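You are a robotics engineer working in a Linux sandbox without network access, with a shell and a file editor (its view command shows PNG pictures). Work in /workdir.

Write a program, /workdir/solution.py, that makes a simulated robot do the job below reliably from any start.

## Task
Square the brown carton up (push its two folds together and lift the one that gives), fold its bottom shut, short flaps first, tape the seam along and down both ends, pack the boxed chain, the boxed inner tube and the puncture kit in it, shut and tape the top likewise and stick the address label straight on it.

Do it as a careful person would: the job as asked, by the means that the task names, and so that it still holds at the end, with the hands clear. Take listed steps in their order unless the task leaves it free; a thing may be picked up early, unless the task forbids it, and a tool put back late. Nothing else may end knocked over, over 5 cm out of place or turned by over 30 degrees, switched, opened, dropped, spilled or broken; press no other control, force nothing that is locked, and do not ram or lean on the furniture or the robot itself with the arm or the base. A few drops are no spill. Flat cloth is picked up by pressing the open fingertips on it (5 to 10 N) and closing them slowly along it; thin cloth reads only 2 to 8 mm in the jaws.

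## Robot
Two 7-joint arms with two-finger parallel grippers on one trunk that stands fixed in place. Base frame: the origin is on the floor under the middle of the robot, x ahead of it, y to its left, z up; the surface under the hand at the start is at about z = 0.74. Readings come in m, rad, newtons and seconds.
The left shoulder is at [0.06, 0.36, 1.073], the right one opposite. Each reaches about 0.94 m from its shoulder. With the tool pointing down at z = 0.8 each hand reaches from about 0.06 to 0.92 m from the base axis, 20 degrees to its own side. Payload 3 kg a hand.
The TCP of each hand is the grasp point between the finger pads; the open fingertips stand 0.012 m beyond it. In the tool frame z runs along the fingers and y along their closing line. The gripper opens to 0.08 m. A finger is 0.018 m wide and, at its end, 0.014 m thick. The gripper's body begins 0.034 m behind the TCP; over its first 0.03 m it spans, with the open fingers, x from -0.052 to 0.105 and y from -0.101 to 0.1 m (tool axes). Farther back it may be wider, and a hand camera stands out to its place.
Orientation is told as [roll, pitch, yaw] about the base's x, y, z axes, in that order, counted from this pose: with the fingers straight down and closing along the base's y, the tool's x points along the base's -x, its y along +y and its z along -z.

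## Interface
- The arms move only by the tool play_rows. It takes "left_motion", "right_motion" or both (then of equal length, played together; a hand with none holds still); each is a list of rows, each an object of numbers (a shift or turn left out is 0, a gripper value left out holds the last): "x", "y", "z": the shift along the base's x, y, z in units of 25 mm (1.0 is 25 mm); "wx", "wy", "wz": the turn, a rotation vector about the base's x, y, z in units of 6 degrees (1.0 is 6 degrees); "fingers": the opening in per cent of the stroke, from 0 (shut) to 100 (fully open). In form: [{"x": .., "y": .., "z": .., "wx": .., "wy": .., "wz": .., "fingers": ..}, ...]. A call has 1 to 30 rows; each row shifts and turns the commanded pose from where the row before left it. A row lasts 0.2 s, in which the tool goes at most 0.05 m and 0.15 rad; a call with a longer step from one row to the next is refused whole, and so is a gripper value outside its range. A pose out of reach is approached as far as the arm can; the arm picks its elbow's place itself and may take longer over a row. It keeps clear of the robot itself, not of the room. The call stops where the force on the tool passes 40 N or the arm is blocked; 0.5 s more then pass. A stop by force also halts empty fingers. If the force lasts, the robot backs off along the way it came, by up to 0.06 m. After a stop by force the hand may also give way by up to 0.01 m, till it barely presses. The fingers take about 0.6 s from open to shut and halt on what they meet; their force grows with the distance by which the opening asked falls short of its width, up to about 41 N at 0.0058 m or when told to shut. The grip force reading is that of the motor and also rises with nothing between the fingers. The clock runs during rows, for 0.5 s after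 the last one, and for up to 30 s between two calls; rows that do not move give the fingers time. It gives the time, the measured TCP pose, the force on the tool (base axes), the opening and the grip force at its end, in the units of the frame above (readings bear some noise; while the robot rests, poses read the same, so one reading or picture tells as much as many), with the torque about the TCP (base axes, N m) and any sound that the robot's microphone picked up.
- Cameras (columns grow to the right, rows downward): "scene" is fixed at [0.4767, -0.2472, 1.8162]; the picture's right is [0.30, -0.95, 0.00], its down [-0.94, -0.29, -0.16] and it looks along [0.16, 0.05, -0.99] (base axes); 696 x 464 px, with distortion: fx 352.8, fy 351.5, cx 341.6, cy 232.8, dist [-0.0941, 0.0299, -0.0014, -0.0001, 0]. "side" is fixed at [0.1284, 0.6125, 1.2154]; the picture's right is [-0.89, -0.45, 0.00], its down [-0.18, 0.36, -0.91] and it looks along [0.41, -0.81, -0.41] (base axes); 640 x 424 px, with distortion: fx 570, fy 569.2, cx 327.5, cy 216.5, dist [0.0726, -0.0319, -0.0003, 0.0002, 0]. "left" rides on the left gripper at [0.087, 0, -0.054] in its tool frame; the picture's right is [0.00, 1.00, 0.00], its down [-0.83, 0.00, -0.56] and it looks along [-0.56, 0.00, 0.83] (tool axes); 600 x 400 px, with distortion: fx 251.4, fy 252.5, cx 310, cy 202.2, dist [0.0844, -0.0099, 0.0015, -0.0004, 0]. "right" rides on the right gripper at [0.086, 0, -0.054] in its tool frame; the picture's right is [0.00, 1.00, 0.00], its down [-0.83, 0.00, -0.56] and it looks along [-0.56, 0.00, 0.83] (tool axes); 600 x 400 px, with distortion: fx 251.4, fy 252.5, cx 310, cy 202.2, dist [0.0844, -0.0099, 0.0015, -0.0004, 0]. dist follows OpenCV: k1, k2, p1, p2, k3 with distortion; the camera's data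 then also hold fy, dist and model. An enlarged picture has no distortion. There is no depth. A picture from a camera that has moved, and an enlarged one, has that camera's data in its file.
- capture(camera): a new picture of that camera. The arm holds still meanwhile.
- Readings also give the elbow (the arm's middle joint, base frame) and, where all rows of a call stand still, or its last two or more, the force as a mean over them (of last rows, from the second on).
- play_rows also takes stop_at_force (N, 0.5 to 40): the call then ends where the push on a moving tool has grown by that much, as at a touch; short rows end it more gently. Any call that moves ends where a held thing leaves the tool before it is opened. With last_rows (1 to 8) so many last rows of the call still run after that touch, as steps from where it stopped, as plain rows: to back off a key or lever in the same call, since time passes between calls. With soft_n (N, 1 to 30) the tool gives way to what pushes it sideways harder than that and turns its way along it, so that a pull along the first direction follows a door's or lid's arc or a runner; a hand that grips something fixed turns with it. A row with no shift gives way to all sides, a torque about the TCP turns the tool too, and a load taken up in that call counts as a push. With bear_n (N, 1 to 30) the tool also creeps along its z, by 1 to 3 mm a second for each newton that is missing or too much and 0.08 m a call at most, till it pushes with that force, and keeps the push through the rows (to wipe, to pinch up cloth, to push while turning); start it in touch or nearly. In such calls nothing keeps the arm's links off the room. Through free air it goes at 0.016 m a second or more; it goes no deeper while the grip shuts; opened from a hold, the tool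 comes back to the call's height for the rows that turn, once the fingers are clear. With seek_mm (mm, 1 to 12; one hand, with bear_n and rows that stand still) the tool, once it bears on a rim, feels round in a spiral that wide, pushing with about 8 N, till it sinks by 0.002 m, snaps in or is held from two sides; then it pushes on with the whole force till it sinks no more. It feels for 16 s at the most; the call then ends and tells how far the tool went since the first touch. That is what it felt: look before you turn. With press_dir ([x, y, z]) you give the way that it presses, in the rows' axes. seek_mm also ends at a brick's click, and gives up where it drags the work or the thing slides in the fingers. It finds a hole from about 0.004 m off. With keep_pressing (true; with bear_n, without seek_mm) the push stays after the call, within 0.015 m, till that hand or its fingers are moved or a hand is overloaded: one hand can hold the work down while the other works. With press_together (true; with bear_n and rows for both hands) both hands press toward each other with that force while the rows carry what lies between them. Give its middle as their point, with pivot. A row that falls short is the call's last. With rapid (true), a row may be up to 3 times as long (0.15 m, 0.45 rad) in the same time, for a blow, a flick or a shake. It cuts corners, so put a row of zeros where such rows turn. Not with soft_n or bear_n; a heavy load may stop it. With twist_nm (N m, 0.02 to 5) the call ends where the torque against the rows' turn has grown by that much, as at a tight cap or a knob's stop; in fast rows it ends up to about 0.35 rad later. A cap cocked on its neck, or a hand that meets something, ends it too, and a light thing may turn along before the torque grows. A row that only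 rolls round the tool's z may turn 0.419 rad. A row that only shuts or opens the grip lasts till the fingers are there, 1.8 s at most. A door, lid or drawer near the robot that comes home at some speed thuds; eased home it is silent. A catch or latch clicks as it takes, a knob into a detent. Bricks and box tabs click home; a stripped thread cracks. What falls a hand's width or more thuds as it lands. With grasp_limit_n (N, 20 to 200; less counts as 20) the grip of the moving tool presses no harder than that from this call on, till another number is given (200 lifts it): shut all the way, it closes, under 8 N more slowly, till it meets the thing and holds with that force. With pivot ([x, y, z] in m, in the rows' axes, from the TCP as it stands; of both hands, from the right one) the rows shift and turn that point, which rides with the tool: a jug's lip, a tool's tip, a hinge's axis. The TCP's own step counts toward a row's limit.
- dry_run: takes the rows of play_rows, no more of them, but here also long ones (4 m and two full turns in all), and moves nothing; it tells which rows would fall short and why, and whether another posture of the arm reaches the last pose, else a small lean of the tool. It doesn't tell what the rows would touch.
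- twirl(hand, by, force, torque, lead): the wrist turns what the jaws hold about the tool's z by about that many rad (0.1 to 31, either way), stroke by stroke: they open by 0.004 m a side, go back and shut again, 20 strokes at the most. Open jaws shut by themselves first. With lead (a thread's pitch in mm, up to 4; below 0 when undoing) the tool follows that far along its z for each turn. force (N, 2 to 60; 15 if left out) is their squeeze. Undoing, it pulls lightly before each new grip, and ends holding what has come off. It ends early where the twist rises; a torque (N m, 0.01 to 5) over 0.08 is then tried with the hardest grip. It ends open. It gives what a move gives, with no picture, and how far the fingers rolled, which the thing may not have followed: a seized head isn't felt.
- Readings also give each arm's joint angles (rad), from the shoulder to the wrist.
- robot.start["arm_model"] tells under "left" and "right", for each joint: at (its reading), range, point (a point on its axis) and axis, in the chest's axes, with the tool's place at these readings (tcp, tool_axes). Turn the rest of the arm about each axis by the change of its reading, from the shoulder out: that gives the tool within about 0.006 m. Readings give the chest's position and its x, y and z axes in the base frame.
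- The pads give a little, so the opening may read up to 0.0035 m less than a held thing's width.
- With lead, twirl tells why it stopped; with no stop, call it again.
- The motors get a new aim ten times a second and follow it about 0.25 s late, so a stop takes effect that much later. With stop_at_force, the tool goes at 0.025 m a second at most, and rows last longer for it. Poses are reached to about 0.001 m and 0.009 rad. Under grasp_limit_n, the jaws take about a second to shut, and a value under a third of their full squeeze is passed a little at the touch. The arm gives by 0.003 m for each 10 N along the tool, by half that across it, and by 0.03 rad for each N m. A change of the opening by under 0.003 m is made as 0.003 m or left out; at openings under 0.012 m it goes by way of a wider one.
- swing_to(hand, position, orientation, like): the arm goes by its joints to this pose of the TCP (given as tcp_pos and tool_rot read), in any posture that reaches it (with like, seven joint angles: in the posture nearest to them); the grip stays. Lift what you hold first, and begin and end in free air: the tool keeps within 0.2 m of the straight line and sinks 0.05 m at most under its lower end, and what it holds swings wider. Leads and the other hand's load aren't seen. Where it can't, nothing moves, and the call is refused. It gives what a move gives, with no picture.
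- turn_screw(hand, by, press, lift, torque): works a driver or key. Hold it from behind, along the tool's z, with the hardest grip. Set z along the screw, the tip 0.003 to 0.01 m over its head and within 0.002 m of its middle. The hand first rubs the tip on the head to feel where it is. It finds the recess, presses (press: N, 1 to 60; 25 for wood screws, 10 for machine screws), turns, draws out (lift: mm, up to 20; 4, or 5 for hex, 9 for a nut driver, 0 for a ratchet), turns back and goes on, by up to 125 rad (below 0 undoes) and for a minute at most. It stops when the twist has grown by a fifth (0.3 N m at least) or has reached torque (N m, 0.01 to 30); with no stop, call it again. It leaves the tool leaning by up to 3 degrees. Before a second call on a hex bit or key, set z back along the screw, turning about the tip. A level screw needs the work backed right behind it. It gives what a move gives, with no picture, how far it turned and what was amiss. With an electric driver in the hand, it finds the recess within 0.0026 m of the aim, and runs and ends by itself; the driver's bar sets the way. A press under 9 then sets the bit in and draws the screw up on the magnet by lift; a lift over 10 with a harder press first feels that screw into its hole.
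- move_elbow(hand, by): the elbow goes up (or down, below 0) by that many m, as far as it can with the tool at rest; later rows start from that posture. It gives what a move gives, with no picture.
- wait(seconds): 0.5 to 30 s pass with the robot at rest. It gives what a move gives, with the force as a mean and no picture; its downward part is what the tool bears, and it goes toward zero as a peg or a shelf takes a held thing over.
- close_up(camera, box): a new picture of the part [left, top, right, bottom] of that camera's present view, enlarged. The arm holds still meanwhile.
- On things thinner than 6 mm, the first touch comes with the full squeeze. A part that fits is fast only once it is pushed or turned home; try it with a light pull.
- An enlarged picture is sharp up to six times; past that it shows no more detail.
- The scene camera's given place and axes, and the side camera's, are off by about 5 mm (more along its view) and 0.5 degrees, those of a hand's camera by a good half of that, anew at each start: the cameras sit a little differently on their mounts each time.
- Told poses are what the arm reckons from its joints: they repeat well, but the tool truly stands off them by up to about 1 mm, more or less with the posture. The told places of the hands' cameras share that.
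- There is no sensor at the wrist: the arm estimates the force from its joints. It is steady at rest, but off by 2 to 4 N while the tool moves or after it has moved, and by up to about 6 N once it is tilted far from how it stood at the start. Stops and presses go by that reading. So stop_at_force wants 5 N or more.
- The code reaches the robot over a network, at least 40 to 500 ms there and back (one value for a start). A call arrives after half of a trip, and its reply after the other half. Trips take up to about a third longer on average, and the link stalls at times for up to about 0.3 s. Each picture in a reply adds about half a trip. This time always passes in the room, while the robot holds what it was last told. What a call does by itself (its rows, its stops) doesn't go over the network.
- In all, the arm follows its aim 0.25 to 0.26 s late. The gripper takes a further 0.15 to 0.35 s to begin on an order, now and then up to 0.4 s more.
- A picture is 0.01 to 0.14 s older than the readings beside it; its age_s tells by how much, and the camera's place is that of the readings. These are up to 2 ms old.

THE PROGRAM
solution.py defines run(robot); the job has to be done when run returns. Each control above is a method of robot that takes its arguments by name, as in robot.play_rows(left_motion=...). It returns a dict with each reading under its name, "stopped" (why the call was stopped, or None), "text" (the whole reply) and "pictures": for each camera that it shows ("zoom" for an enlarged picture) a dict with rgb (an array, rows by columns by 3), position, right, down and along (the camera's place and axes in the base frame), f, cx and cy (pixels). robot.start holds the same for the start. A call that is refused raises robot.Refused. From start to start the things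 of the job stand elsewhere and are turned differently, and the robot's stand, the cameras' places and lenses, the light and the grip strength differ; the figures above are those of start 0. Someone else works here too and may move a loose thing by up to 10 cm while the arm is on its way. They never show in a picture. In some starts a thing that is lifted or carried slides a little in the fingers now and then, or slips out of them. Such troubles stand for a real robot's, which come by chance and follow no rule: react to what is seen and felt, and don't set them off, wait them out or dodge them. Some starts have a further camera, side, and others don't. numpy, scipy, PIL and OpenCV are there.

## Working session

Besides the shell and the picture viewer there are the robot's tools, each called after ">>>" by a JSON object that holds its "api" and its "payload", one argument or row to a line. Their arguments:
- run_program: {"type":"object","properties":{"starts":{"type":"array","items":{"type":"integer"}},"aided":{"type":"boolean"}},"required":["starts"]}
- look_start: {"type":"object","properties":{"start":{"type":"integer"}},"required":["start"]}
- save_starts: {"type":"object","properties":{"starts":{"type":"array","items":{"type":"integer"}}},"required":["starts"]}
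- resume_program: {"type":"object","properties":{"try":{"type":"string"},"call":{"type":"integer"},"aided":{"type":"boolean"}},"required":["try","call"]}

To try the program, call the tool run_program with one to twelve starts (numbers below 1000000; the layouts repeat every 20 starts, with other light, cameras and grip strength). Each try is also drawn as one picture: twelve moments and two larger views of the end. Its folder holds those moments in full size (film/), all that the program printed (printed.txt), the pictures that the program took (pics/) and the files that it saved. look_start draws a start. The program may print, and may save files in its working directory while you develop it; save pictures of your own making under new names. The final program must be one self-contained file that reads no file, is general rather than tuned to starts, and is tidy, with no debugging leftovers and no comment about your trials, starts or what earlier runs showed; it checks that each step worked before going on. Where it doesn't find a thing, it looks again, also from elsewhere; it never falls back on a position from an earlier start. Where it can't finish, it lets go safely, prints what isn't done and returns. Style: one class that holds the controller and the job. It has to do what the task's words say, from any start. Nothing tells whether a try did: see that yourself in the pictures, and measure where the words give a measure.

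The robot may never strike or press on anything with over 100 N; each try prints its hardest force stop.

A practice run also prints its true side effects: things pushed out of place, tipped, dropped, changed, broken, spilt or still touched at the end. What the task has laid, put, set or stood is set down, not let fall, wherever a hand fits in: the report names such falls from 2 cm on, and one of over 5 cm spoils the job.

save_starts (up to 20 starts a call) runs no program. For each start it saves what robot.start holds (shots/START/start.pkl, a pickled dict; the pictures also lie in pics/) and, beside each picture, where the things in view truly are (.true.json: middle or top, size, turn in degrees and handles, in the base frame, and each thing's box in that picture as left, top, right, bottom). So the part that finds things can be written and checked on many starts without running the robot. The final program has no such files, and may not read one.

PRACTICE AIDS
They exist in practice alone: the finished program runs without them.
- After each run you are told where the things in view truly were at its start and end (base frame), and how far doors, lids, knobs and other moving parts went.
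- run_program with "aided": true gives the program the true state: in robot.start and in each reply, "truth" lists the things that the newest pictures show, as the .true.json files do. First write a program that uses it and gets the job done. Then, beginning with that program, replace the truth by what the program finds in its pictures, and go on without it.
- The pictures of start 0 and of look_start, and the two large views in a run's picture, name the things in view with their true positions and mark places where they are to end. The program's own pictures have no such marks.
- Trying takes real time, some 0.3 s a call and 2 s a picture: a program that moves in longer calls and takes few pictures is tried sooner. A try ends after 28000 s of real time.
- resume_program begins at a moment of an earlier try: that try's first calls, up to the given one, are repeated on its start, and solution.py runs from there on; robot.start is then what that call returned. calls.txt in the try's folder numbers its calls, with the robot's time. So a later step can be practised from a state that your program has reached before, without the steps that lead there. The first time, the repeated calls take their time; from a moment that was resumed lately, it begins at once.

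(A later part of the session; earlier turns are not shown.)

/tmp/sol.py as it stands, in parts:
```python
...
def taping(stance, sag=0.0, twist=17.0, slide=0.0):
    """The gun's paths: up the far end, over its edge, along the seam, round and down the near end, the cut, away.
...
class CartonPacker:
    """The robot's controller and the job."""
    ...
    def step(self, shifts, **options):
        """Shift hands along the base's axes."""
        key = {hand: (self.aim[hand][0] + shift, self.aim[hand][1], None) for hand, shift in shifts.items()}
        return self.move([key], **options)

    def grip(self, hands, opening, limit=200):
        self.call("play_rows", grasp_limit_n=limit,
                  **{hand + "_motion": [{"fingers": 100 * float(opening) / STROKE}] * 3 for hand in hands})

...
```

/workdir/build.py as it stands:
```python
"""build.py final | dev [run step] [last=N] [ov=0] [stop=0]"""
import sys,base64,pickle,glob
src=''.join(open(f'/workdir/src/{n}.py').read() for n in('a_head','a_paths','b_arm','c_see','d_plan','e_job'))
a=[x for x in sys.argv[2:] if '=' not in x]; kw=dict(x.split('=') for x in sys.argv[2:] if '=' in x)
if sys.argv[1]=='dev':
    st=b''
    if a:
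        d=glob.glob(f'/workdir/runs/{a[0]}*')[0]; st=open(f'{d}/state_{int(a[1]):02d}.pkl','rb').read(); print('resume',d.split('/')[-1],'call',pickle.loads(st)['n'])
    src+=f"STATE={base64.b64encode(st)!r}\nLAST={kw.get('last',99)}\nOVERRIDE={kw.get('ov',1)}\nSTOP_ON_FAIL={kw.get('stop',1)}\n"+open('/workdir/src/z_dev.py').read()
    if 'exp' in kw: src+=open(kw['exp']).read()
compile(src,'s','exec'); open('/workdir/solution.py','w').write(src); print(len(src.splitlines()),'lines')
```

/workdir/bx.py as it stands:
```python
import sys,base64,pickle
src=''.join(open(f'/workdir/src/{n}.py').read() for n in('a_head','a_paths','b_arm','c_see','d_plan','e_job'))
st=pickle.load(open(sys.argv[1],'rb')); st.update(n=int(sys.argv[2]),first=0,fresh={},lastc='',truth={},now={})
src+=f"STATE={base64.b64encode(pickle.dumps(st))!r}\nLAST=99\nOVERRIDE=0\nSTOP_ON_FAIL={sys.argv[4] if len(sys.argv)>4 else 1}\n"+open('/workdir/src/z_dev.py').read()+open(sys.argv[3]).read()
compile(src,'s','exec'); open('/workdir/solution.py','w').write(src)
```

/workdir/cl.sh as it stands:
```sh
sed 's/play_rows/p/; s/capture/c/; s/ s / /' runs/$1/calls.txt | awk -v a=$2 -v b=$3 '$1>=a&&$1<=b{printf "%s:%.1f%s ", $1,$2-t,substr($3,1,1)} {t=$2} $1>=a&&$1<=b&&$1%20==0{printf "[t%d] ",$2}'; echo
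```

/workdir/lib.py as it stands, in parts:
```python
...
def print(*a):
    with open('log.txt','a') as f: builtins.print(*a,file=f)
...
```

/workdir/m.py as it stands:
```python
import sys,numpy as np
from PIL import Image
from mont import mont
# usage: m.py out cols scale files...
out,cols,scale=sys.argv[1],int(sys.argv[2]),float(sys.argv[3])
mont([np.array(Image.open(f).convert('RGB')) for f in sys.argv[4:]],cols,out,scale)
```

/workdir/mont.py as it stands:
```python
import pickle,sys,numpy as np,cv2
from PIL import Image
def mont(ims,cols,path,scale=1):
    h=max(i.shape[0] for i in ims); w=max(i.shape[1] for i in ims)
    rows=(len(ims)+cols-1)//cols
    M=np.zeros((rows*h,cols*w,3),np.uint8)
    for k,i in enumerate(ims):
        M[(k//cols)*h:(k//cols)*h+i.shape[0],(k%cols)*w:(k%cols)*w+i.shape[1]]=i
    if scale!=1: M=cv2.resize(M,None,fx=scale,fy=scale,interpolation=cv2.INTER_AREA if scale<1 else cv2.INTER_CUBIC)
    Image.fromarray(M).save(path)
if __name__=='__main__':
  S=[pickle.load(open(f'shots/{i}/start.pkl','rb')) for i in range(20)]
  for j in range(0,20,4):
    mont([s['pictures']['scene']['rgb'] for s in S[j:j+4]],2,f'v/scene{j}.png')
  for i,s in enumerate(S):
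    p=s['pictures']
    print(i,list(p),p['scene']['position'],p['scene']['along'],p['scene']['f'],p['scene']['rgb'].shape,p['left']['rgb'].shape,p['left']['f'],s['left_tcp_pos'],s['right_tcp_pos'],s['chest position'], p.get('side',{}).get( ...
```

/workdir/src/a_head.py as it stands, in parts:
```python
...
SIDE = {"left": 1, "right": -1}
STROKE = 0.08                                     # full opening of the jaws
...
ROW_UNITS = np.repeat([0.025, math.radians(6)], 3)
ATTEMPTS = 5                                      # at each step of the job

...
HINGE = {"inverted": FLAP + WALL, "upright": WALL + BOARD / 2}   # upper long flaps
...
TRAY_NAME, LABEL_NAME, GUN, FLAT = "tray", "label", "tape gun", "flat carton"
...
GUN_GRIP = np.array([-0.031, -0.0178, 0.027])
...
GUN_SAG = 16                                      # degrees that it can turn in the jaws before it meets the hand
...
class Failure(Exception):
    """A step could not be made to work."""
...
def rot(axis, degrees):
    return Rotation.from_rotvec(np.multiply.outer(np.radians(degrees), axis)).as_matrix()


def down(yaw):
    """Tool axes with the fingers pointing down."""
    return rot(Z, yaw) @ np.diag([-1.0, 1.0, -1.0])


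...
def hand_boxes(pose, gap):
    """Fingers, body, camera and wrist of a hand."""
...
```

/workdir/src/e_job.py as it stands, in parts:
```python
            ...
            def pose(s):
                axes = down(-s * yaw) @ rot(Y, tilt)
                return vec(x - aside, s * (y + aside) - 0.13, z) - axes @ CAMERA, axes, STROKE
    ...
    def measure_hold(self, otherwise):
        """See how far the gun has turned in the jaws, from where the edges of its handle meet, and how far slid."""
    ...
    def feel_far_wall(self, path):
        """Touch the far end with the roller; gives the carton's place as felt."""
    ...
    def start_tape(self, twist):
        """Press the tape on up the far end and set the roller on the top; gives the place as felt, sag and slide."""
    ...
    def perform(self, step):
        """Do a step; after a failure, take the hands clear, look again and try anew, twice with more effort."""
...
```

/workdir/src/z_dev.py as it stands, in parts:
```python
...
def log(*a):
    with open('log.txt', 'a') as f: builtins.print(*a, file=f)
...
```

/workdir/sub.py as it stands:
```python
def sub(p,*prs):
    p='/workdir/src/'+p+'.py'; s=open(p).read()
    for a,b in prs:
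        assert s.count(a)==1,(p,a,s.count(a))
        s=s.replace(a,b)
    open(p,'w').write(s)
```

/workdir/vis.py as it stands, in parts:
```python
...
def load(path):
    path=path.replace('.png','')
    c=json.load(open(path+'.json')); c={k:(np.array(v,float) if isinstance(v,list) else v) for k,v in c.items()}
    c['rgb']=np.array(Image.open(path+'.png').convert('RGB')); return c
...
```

```bash
cd /workdir; cat runs/103_start418/log.txt | cut -c1-160
```

```text
   SLIDE 119 tape gun [-32.   16.1  -2.2  22. ] -> [-85.   10.1  -3.5  26.4] yaw 169.0 tilt 90
   sag [0.    0.055] true 90 grip 21.9
   gun 123 [138 -54] p0 tw0 F[-1. -6.] L11 
   gun 124 [124 -53] p-1 tw0 F[ 1. -7.] L10 
   lag [ 6.4 -2.5 -0.1] [1.7, 2.1, -6.9]
   SLIDE 125 tape gun [-85.   10.1  -3.5  26.4] -> [-81.   38.4  -3.9  26.7] yaw -172.0 tilt 90
   gun 125 [123  -5] p1 tw13 F[ 3. -6.] L10 
   gun 126 [108  14] p0 tw0 F[-2. -6.] L10 
   sag [0.    0.061] true 90 grip 21.9
   gun 128 [101  11] p0 tw0 F[1. 2.] L10 rip
   lag [ 1.  -1.4  3.2] [0.7, 1.0, 2.1]
   gun 129 [-3 11] p0 tw0 F[-0.  5.] L10 rip, rip
   gun 133 [-83  12] p-49 tw1 F[-2.  1.] L20 rip, rip, rip, rip
   gun 134 [-105   13] p-60 tw1 F[-1. -1.] L20 rip
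   gun 135 [-137   -8] p-66 tw0 F[-1. -5.] L20 
   lag [ 1.7 -0.3  0.2] [-0.7, 1.2, -4.7]
   SLIDE 136 tape gun [-81.   38.4  -3.9  26.7] -> [-97.   -1.9  -4.4  26. ] yaw -12.0 tilt 90
   gun 136 [-126  -59] p-65 tw-11 F[-4. -6.] L20 rip
   gun 137 [-127  -62] p-41 tw-12 F[-1. -7.] L20 
   gun 138 [-135  -64] p-35 tw-12 F[-5. -4.] L20 
   gun 139 [-142  -64] p-28 tw-12 F[-8. -0.] L19 
   gun 140 [-154  -64] p-20 tw-14 F[-10.   2.] L19 
   gun 141 [-207   23] p-19 tw-6 F[-1. -6.] L21 snap
   gun 143 [57 49] p-0 tw0 F[-1. -5.] L-0 
   SLIDE 144 tape gun [-97.   -1.9  -4.4  26. ] -> [-85.3  17.1  58.9  22. ] yaw -102.0 tilt 37
   SLIDE 145 tape gun [-85.3  17.1  58.9  22. ] -> [-105.1   16.1   11.8   22. ] yaw -103.0 tilt 7
   see[154] inverted r0.018 (0.575,-0.012,-11.0) [90 90 90 90  0] q0.28 dguess [ 1 -1  0] | err [-1.   0.1 -1. ] true [90. 90. 90. 90. -3.] 1s
      former inverted (0.575,-0.012,-11.0) q0.27
   tape False seam 0.73 [0.73 0.77 0.77 0.01 0.   0.01]
False
END call 158 t381 real 222
```

```bash
cd /workdir; cat > p5.py <<'E'
from sub import sub
sub('e_job',('''        sag, slipped = self.measure_hold(GUN_SAG)
        place = self.feel_far_wall(taping(self.stance, sag, twist, slipped).far_end)
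        for first_key''','''        sag, slipped = self.measure_hold(GUN_SAG)
        place = self.place if slipped else self.feel_far_wall(taping(self.stance, sag).far_end)
        if slipped or self.measure_hold(sag)[1]:
            self.step({"right": rot(Z, place[2]) @ X * 0.015})
            raise Failure("the tape gun has slid in the jaws")
        for first_key'''),
('''        """Press the tape on up the far end and set the roller on the top; gives the place as felt, sag and slide."""
''','''        """Press the tape on up the far end and set the roller on the top; gives the place as felt, sag and slide.

        A gun that slides in the jaws before the tape sticks has to be taken anew; after that, the hand allows for it.
        """
'''))
sub('b_arm',('''        boxes = hand_boxes((np.zeros(3), axes), STROKE)
        if hand in self.load:
            name, (position, hold) = self.load[hand]
''','''        boxes, droop = hand_boxes((np.zeros(3), axes), STROKE), 0.0
        if hand in self.load:
            name, (position, hold) = self.load[hand]
            droop = 0.07 * (name == GUN and position[0] < GUN_GRIP[0])      # it has slid, and is held off balance
'''),('return max(abs(a[2]) @ half - c[2] for c, a, half in boxes)','return droop + max(abs(a[2]) @ half - c[2] for c, a, half in boxes)'))
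E
python3 p5.py; cat runs/086_start317/printed.txt; ./cl.sh 086_start317 318 420; tail -1 runs/086_start317/calls.txt;  tail -1 runs/094_start417/calls.txt; cat fin.py ends.py | head -40; python3 fin.py 094 v/a.png; python3 ends.py 094 v/b.png
```

```text
378 862.2 s play_rows
import sys,glob,json,os,numpy as np
from PIL import Image,ImageDraw
# fin.py run : last left/right pictures of each start
run=sys.argv[1]; tiles=[]
for d in sorted(glob.glob(f'runs/{run}_*')):
    for h in ('left','right'):
        f=sorted(glob.glob(f'{d}/pics/*_{h}.png'))[-1]
        im=Image.open(f).convert('RGB').crop((190,90,430,290)).resize((312,260),Image.LANCZOS)
        ImageDraw.Draw(im).text((3,3),d.split('start')[1]+h[0],fill=(255,255,0)); tiles.append(im)
W=4; H=(len(tiles)+W-1)//W
o=Image.new('RGB',(312*W,260*H))
for i,t in enumerate(tiles): o.paste(t,(312*(i%W),260*(i//W)))
o.save(sys.argv[2])
import sys,glob,json,os,numpy as np,math
from PIL import Image,ImageDraw
run=sys.argv[1]; rows=[]
for d in sorted(glob.glob(f'runs/{run}_*')):
    tiles=[]
    for f in sorted(glob.glob(f'{d}/pics/*_left.json')+glob.glob(f'{d}/pics/*_right.json')):
        j=json.load(open(f)); a=np.array(j.get('along') or j.get('forward')); h='left' if 'left' in f else 'right'
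        b=math.degrees(math.atan2(a[1],a[0])); p=math.degrees(math.asin(-a[2]))
        B,P=(-35,42.7) if h=='left' else (125,38.7)
        if abs(b-B)<5 and abs(p-P)<3:
            im=Image.open(f[:-4]+'png').convert('RGB').crop((200,130,420,326)).resize((157,140),Image.LANCZOS)
            ImageDraw.Draw(im).text((3,3),d.split('start')[1]+' '+os.path.basename(f)[:5],fill=(255,255,0)); tiles.append(im)
    print(d,len(tiles)); rows+= (tiles[:2]+tiles[-2:])
W=8; H=(len(rows)+W-1)//W
o=Image.new('RGB',(157*W,140*H))
for i,t in enumerate(rows): o.paste(t,(157*(i%W),140*(i//W)))
o.save(sys.argv[2])
runs/094_start410 4
runs/094_start411 4
runs/094_start412 4
runs/094_start413 4
runs/094_start414 10
runs/094_start415 2
runs/094_start416 6
runs/094_start417 4
runs/094_start418 8
runs/094_start419 4sed: can't read runs/086_start317/calls.txt: No such file or directory
tail: cannot open 'runs/086_start317/calls.txt' for reading: No such file or directory
```

View /workdir/v/a.png

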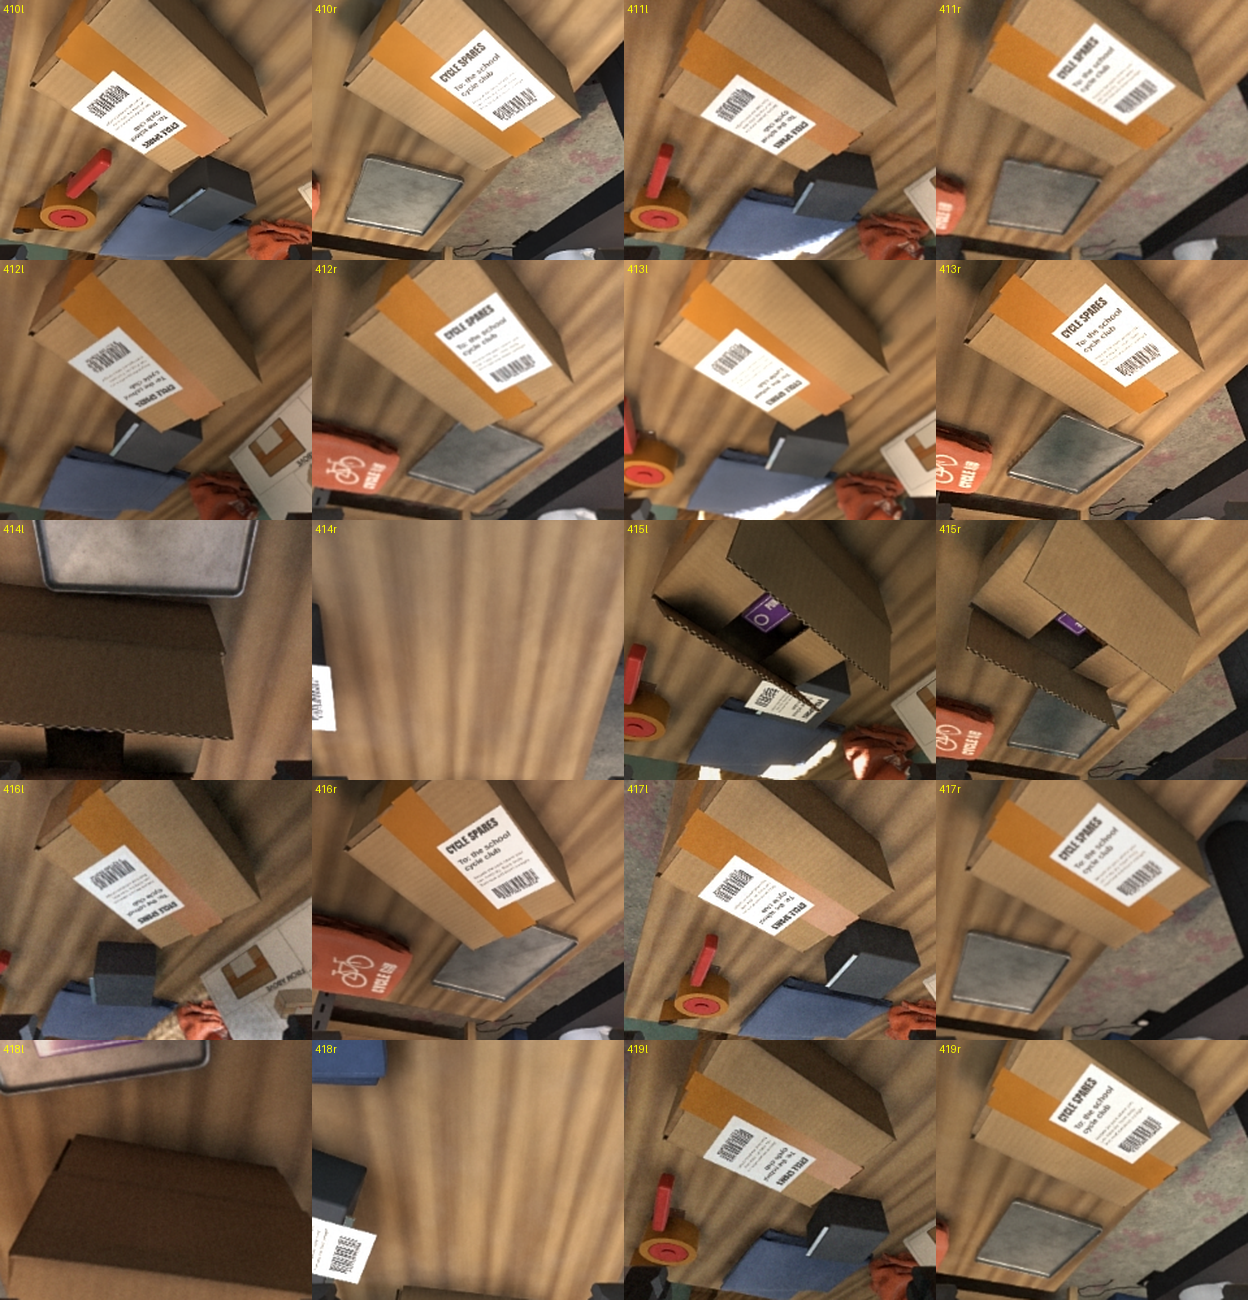

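View /workdir/v/b.png

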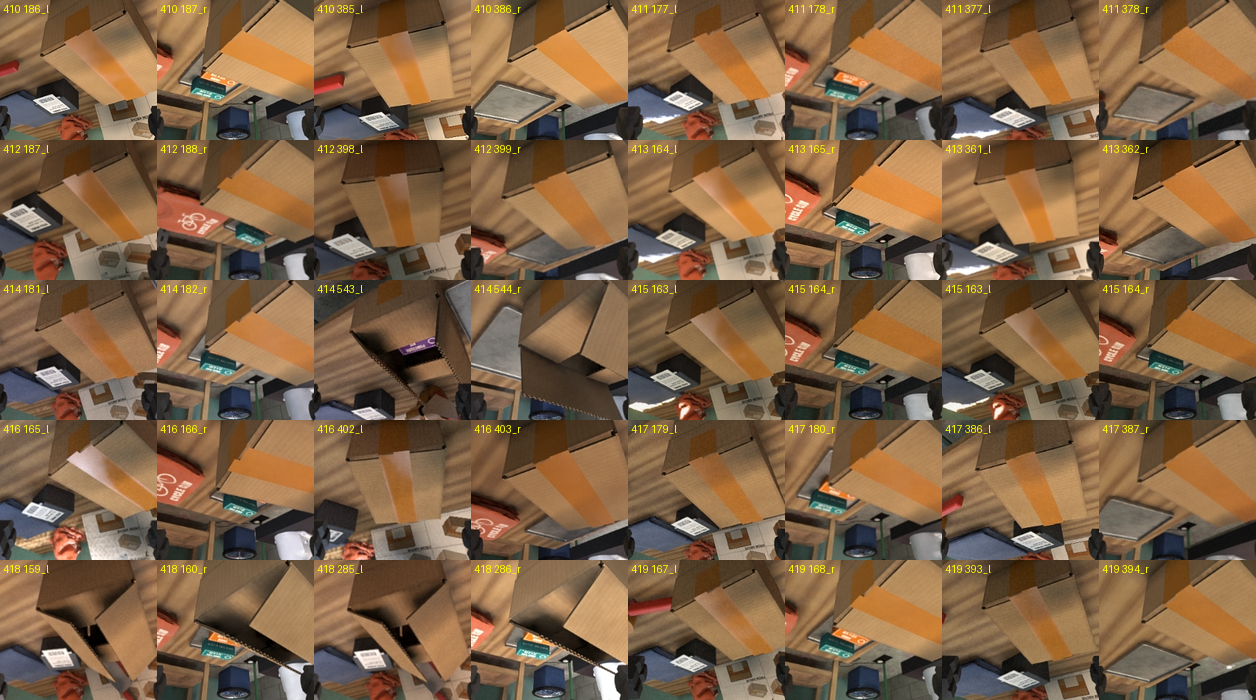

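```bash
cd /workdir; ls runs/086_start317; P=runs/086_start317/pics; F=$(ls $P/*.png | awk -F/ '{n=substr($4,1,3)+0; if(n>=376) print}'); echo $F | sed "s#$P/##g"; python3 m.py v/a.png 4 0.52 $(echo $F | tr ' ' '\n' | head -20)
```

```text
pics
printed.txt
solution.py
376_right.png 403_left.png 404_right.png 407_left.png 408_right.png 414_left.png 415_right.png 418_left.png 419_right.png 422_left.png 423_right.png 429_right.png 436_right.png 438_right.png 444_right.png 449_right.png 476_left.png 477_right.png 480_left.png 481_right.png 485_right.png 488_right.png 507_left.png 508_right.png
```

View /workdir/v/a.png

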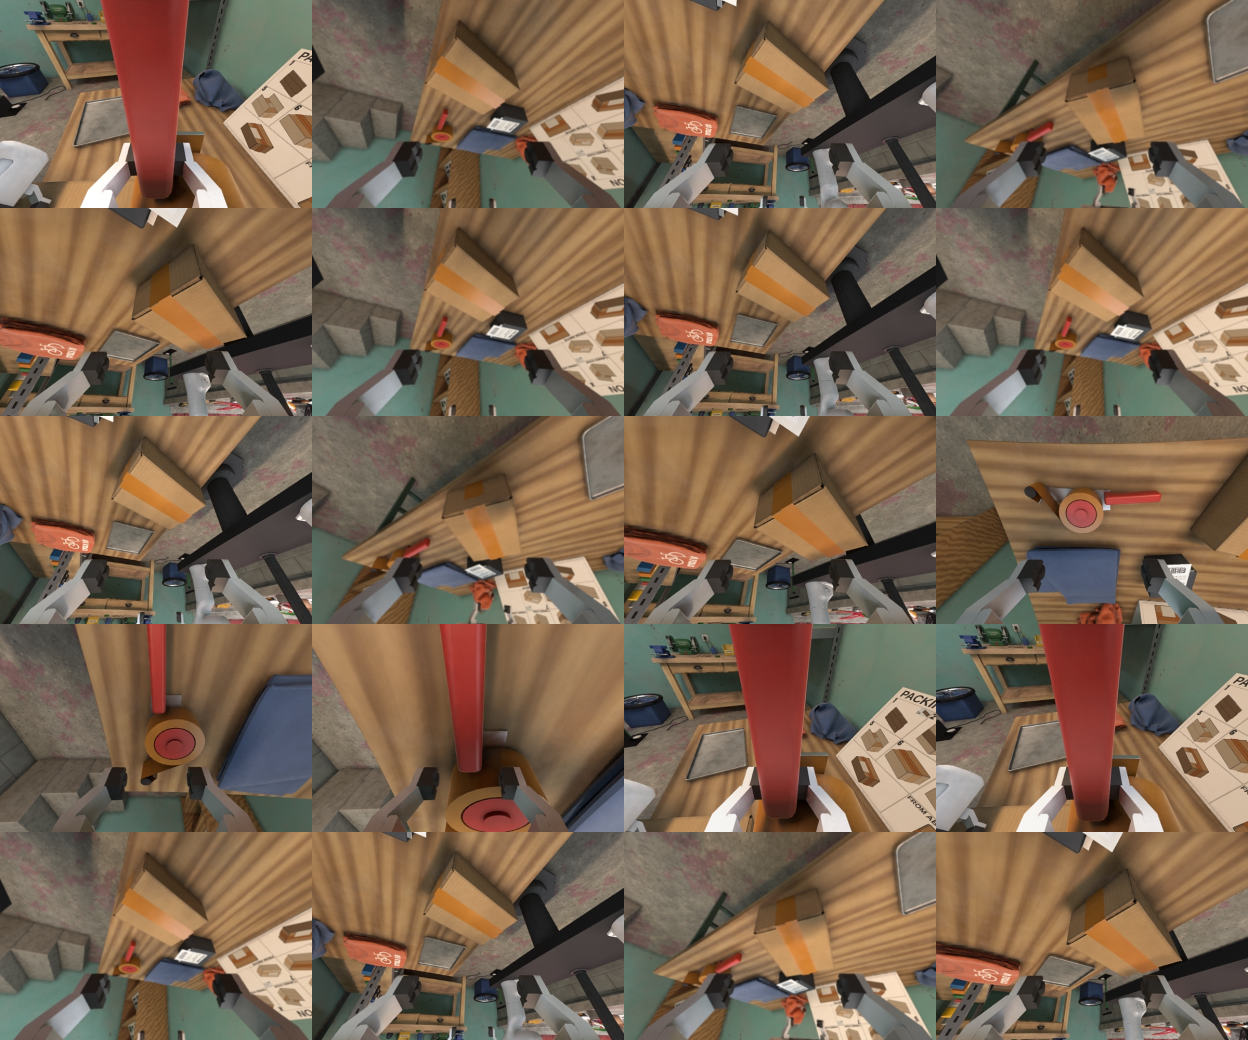

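```bash
cd /workdir; cat > x5.py <<'E'

def experiment(d):
    d.aim={h:d.pose(h) for h in SIDE}; d.stepno=5
    d.load={'right':(GUN,(GUN_GRIP,down(0)))}
    top=HINGE[d.stance]+.002
    def take_gun(lift):
        del d.travel,d.move,d.take_gun,d.make_room
        d.step({'right':Z*0.04})
    d.take_gun=take_gun; d.travel=d.move=d.make_room=lambda *a,**k:None
    def feel(path):
        del d.feel_far_wall
        d.step({'right':Z*(-top-0.04+0.012)},speed=0.02); d.grip(['right'],0.026); d.step({'right':Z*0.04}); d.grip(['right'],0,30); d.step({'right':Z*(top-0.06)},speed=0.02)
        return d.feel_far_wall(path)
    d.feel_far_wall=feel
    def stop(twist):
        if 'feel_far_wall' in vars(d): return CartonPacker.start_tape(d,twist)
        log(CartonPacker.start_tape(d,twist)); raise SystemExit
    d.start_tape=stop
    d.perform(d.tape)
E
python3 bx.py /tmp/st418.pkl 111 x5.py 0
```

```text
(no output)
```

>>> {"api": "resume_program", "payload": {
  "try": "094_start418",
  "call": 111,
  "aided": true
}}

```text
start 418: the program ran to its end; ended at 542 s after 132 calls; force stops 0; side effects: parcel back bottom is still touched; parcel front bottom is still touched; parcel gun is still touched; picture: runs/104_start418/film.png
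truly, at the start (base frame, m): brown carton middle [0.52, -0.026, 0.742], turned -85.0 degrees; boxed chain middle [0.491, 0.268, 0.757], turned 9.0 degrees; brown carton inside top [0.48, -0.029, 0.818], turned -85.0 degrees; boxed inner tube middle [0.479, 0.347, 0.766], turned 9.0 degrees; puncture kit middle [0.503, 0.189, 0.756], turned 9.0 degrees; address label middle [0.715, -0.259, 0.815], turned -114.0 degrees; brown carton back top flap middle [0.616, -0.168, 0.751], turned to 0.0 degrees (shut 90.0, open 0.0); brown carton back wall middle [0.533, -0.175, 0.751], turned to 178.0 degrees (shut 90.0, open 0.0); brown carton right top flap middle [0.615, -0.203, 0.744], turned to -0.0 degrees (shut 90.0, open 0.0); brown carton right wall middle [0.536, -0.21, 0.744], turned to 2.0 degrees (shut 90.0, open 0.0); order tray middle [0.491, 0.268, 0.747], turned -81.0 degrees; brown carton back bottom flap middle [0.449, -0.182, 0.751], turned to 0.0 degrees (shut 90.0, open 0.0); brown carton front top flap middle [0.603, -0.019, 0.742], turned to 0.0 degrees (shut 90.0, open 0.0); brown carton right bottom flap middle [0.456, -0.217, 0.744], turned to -0.0 degrees (shut 90.0, open 0.0); brown carton left top flap middle [0.596, 0.016, 0.748], turned to 0.0 degrees (shut 90.0, open 0.0); brown carton left wall middle [0.517, 0.009, 0.748], turned to 2.0 degrees (shut 90.0, open 0.0)
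truly, at the end (base frame, m): brown carton middle [0.553, 0.07, 0.861], turned 171.0 degrees; boxed chain middle [0.491, 0.268, 0.757], turned 9.0 degrees; brown carton inside top [0.541, -0.006, 0.901], turned 171.0 degrees; boxed inner tube middle [0.479, 0.347, 0.766], turned 9.0 degrees; puncture kit middle [0.503, 0.189, 0.756], turned 9.0 degrees; address label middle [0.715, -0.259, 0.815], turned -114.0 degrees; brown carton right bottom flap middle [0.465, 0.005, 0.903], turned to 90.4 degrees (shut 90.0, open 0.0); red tape gun middle [0.686, -0.03, 1.062], turned 79.0 degrees; brown carton back bottom flap middle [0.528, -0.043, 0.907], turned to 90.3 degrees (shut 90.0, open 0.0); brown carton front bottom flap middle [0.547, 0.032, 0.907], turned to 90.3 degrees (shut 90.0, open 0.0); brown carton right wall middle [0.427, 0.012, 0.861], turned to 87.4 degrees (shut 90.0, open 0.0); brown carton back wall middle [0.522, -0.081, 0.861], turned to 92.6 degrees (shut 90.0, open 0.0); brown carton left bottom flap middle [0.611, -0.016, 0.903], turned to 90.0 degrees (shut 90.0, open 0.0); brown carton right top flap middle [0.427, 0.012, 0.781], turned to 0.0 degrees (shut 90.0, open 0.0); brown carton back top flap middle [0.522, -0.08, 0.778], turned to 1.3 degrees (shut 90.0, open 0.0); brown carton front top flap middle [0.553, 0.07, 0.778], turned to 0.3 degrees (shut 90.0, open 0.0)
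truly, parts that move: brown carton back top flap turns from 90 (shut) to 0 (open) degrees: 0 at the start, 0 to 1.7 on the way, 1.3 at the end; brown carton back wall turns from 90 (shut) to 0 (open) degrees: 178 at the start, 92.5 to 178 on the way, 92.6 at the end; brown carton right top flap turns from 90 (shut) to 0 (open) degrees: -0 at the start, -0 to -0 on the way, 0 at the end; brown carton right wall turns from 90 (shut) to 0 (open) degrees: 2 at the start, 2 to 87.5 on the way, 87.4 at the end; brown carton back bottom flap turns from 90 (shut) to 0 (open) degrees: 0 at the start, 0 to 90.3 on the way, 90.3 at the end; brown carton front top flap turns from 90 (shut) to 0 (open) degrees: 0 at the start, 0 to 0.6 on the way, 0.3 at the end; brown carton right bottom flap turns from 90 (shut) to 0 (open) degrees: -0 at the start, -0 to 90.6 on the way, 90.4 at the end; brown carton left top flap turns from 90 (shut) to 0 (open) degrees: 0 at the start, 0 to 6.2 on the way, 1.3 at the end
```

```bash
cd /workdir; cat runs/104_start418/log.txt | cut -c1-160; python3 build.py final; awk 'length>120' solution.py; python3 -m pyflakes solution.py 2>&1 | head
```

```text
   sag [0. 0.] true 90 grip 22.1
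   gun 118 [ 142 -153] p1 tw0 F[-1.  3.] L10 
   gun 119 [ 108 -152] p13 tw-12 F[ 0. -2.] L10 
   SLIDE 120 tape gun [-31.5  17.   -2.2  22. ] -> [-78.5  10.2  -1.6  26.4] yaw 169.0 tilt 90
   gun 120 [ 110 -152] p12 tw-12 F[-1. -2.] L10 
   gun 121 [ 124 -159] p5 tw-5 F[-1. -1.] L10 
   SLIDE 122 tape gun [-78.5  10.2  -1.6  26.4] -> [-114.1   17.6   -1.9   22. ] yaw 92.0 tilt 91
   gun 122 [144 -91] p0 tw0 F[-1. -6.] L11 
   gun 123 [ 139 -138] p0 tw0 F[-2. -6.] L10 
   gun 124 [ 123 -137] p-1 tw0 F[ 0. -6.] L10 
   lag [ 3.6 -1.6 -0.3] [0.8, 3.6, -6.5]
   sag [0.    0.084] true 91 grip 22.3
   gun 126 [ 134 -138] p0 tw0 F[-2. -6.] L10 
   FAIL the tape gun has slid in the jaws ['tape:1589', 'run_tape:1558', 'stop:1973', 'start_tape:1529']
   SLIDE 127 tape gun [-114.1   17.6   -1.9   22. ] -> [-94.2  17.1  67.3  22. ] yaw -102.0 tilt 38
   SLIDE 128 tape gun [-94.2  17.1  67.3  22. ] -> [-118.    17.    11.3   22. ] yaw -102.0 tilt 6
   see[139] inverted r0.018 (0.563,-0.010,-10.2) [94 94 52 51  0] q0.32 dguess [-11   1   1] | err [-2.2  0.  -0.2] true [90. 90. 53. 53. -3.] 5s
   see[139] inverted r0.13 (0.563,-0.010,-10.2) [94 94 52 51  0] q0.32 dguess [-11   1   1] | err [-2.2  0.  -0.2] true [90. 90. 53. 53. -3.] 5s
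   see[143] inverted r0.018 (0.564,-0.010,-10.2) [94 94 52 51  0] q0.32 dguess [1 0 0] | err [-1.5  0.  -0.2] true [90. 90. 53. 53. -3.] 2s
   tape False seam 0.02 [0.02 0.01 0.02 0.   0.   0.02]
   rec[152] tape gun (0.472,-0.461,-102.8) q0.45 err [-0.  -0.5 -0.8]
   room 0.85 
   rec[159] tape gun (0.472,-0.461,-102.8) q0.54 err [-0.  -0.5 -0.8]
   rec[161] tape gun (0.473,-0.461,-102.3) q0.55 err [ 0.7 -0.5 -0.3]
   stop call 164 step: stopped in row 4 (right hand): the held thing left the tool; the commanded pose is now the measured one
   FAIL stopped in row 4 (right hand): the held thing left the tool; the commanded pose is now the ['tape:1589', 'run_tape:1553', 'take_gun:1428', 'take:1421', 
   see[172] inverted r0.018 (0.550,-0.007,-9.9) [96 96 50 52  0] q0.33 dguess [-13   3   0] | err [-1.5  0.7  0.1] true [90. 90. 53. 53. -3.] 6s
   see[172] inverted r0.13 (0.551,-0.008,-10.0) [96 96 50 52  0] q0.33 dguess [-13   2   0] | err [-1.3  0.5 -0. ] true [90. 90. 53. 53. -3.] 6s
   swing 175 right -> [-0.1  0.2  0.4  1.8  0.2  1.3 -1.8]
   see[178] inverted r0.018 (0.550,-0.007,-9.9) [96 96 50 52  0] q0.31 dguess [-1  0  0] | err [-2.2  0.7  0.1] true [90. 90. 53. 53. -3.] 2s
   tape False seam 0.01 [0.03 0.01 0.02 0.   0.02 0.  ]
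   rec[187] tape gun (0.470,-0.456,-104.3) q0.44 err [ 0.1 -0.2 -0.3]
   room 0.73 
   rec[194] tape gun (0.471,-0.456,-104.1) q0.55 err [ 0.8 -0.2 -0.1]
   rec[196] tape gun (0.472,-0.456,-103.4) q0.56 err [ 1.5 -0.2  0.6]
   stop call 200 travel: stopped in row 8 (right hand): the held thing left the tool; the commanded pose is now the measured one
   FAIL stopped in row 8 (right hand): the held thing left the tool; the commanded pose is now the ['tape:1589', 'run_tape:1554', 'travel:692', 'move:627']
   ~moved red tape gun [0.469, -0.453, 0.779] y-105.0 -> [0.444, -0.379, 0.769] y-85.0 t0 call 202
   see[208] inverted r0.018 (0.536,-0.005,-9.9) [96 96 52 51  0] q0.31 dguess [-13   2   0] | err [-1.7  0.2  0.1] true [90. 90. 53. 53. -2.] 6s
   see[208] inverted r0.13 (0.536,-0.005,-9.9) [96 96 52 51  0] q0.32 dguess [-13   2   0] | err [-1.5  0.2  0.1] true [90. 90. 53. 53. -2.] 6s
   see[212] inverted r0.018 (0.536,-0.005,-10.2) [96 96 52 51  0] q0.31 dguess [0 0 0] | err [-1.5  0.2 -0.2] true [90. 90. 53. 53. -2.] 2s
   tape False seam 0.01 [0.02 0.01 0.03 0.02 0.   0.01]
   rec[221] tape gun (0.444,-0.380,-85.0) q0.48 err [-0.1 -0.7  0. ]
   room 0.65 
   rec[228] tape gun (0.445,-0.379,-85.2) q0.55 err [ 0.6 -0.  -0.2]
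   rec[230] tape gun (0.445,-0.378,-84.7) q0.55 err [1.3 0.7 0.3]
   gun 234 [145  42] p-0 tw0 F[-1. -5.] L8 
   gun 235 [143  41] p-0 tw0 F[-1. -6.] L9 
   sag [0. 0.] true 91 grip 21.7
   gun 237 [137 -52] p0 tw0 F[-1. -4.] L9 
   gun 238 [123 -53] p-1 tw0 F[ 3. -4.] L9 
   lag [5.5 0.  0.7] [3.2, 1.9, -4.5]
   sag [0. 0.] true 91 grip 22.3
   gun 240 [125  -7] p0 tw17 F[ 5. -7.] L10 rip, rip
   gun 241 [107  14] p-0 tw0 F[-2. -6.] L10 
   sag [0. 0.] true 94 grip 22.1
   gun 243 [99 11] p-0 tw0 F[-1.  2.] L9 rip
   lag [0.6 0.7 4.2] [-0.5, 1.8, 2.0]
(array([ 5.34985218e-01, -4.52722780e-03, -1.02080536e+01]), 0.0, np.float64(0.006757200734141731))
END call 243 t542 real 547
1813 lines
python3.13: No module named pyflakes
```

```bash
cd /workdir; sed -i 's/^ATTEMPTS = 5 /ATTEMPTS = 7 /' src/a_head.py; python3 build.py final; awk 'length>120' solution.py; python3 -c "
import ast,builtins,re
src=open('solution.py').read(); t=ast.parse(src)
import importlib.util as u; s=u.spec_from_file_location('s','solution.py'); m=u.module_from_spec(s); s.loader.exec_module(m)
names={n.attr for n in ast.walk(t) if isinstance(n,ast.Attribute) and isinstance(n.value,ast.Name) and n.value.id=='self'}
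stored={n.attr for n in ast.walk(t) if isinstance(n,ast.Attribute) and isinstance(n.ctx,ast.Store)}
print('unknown',names-stored-set(dir(m.CartonPacker)))
defs={n.name for n in ast.walk(t) if isinstance(n,ast.FunctionDef)}
print('unused',[d for d in defs if len(re.findall(r'\b'+d+r'\b',src))<2])
"; cp solution.py /tmp/final_105.py
```

```text
1813 lines
unknown set()
unused ['__init__']
```

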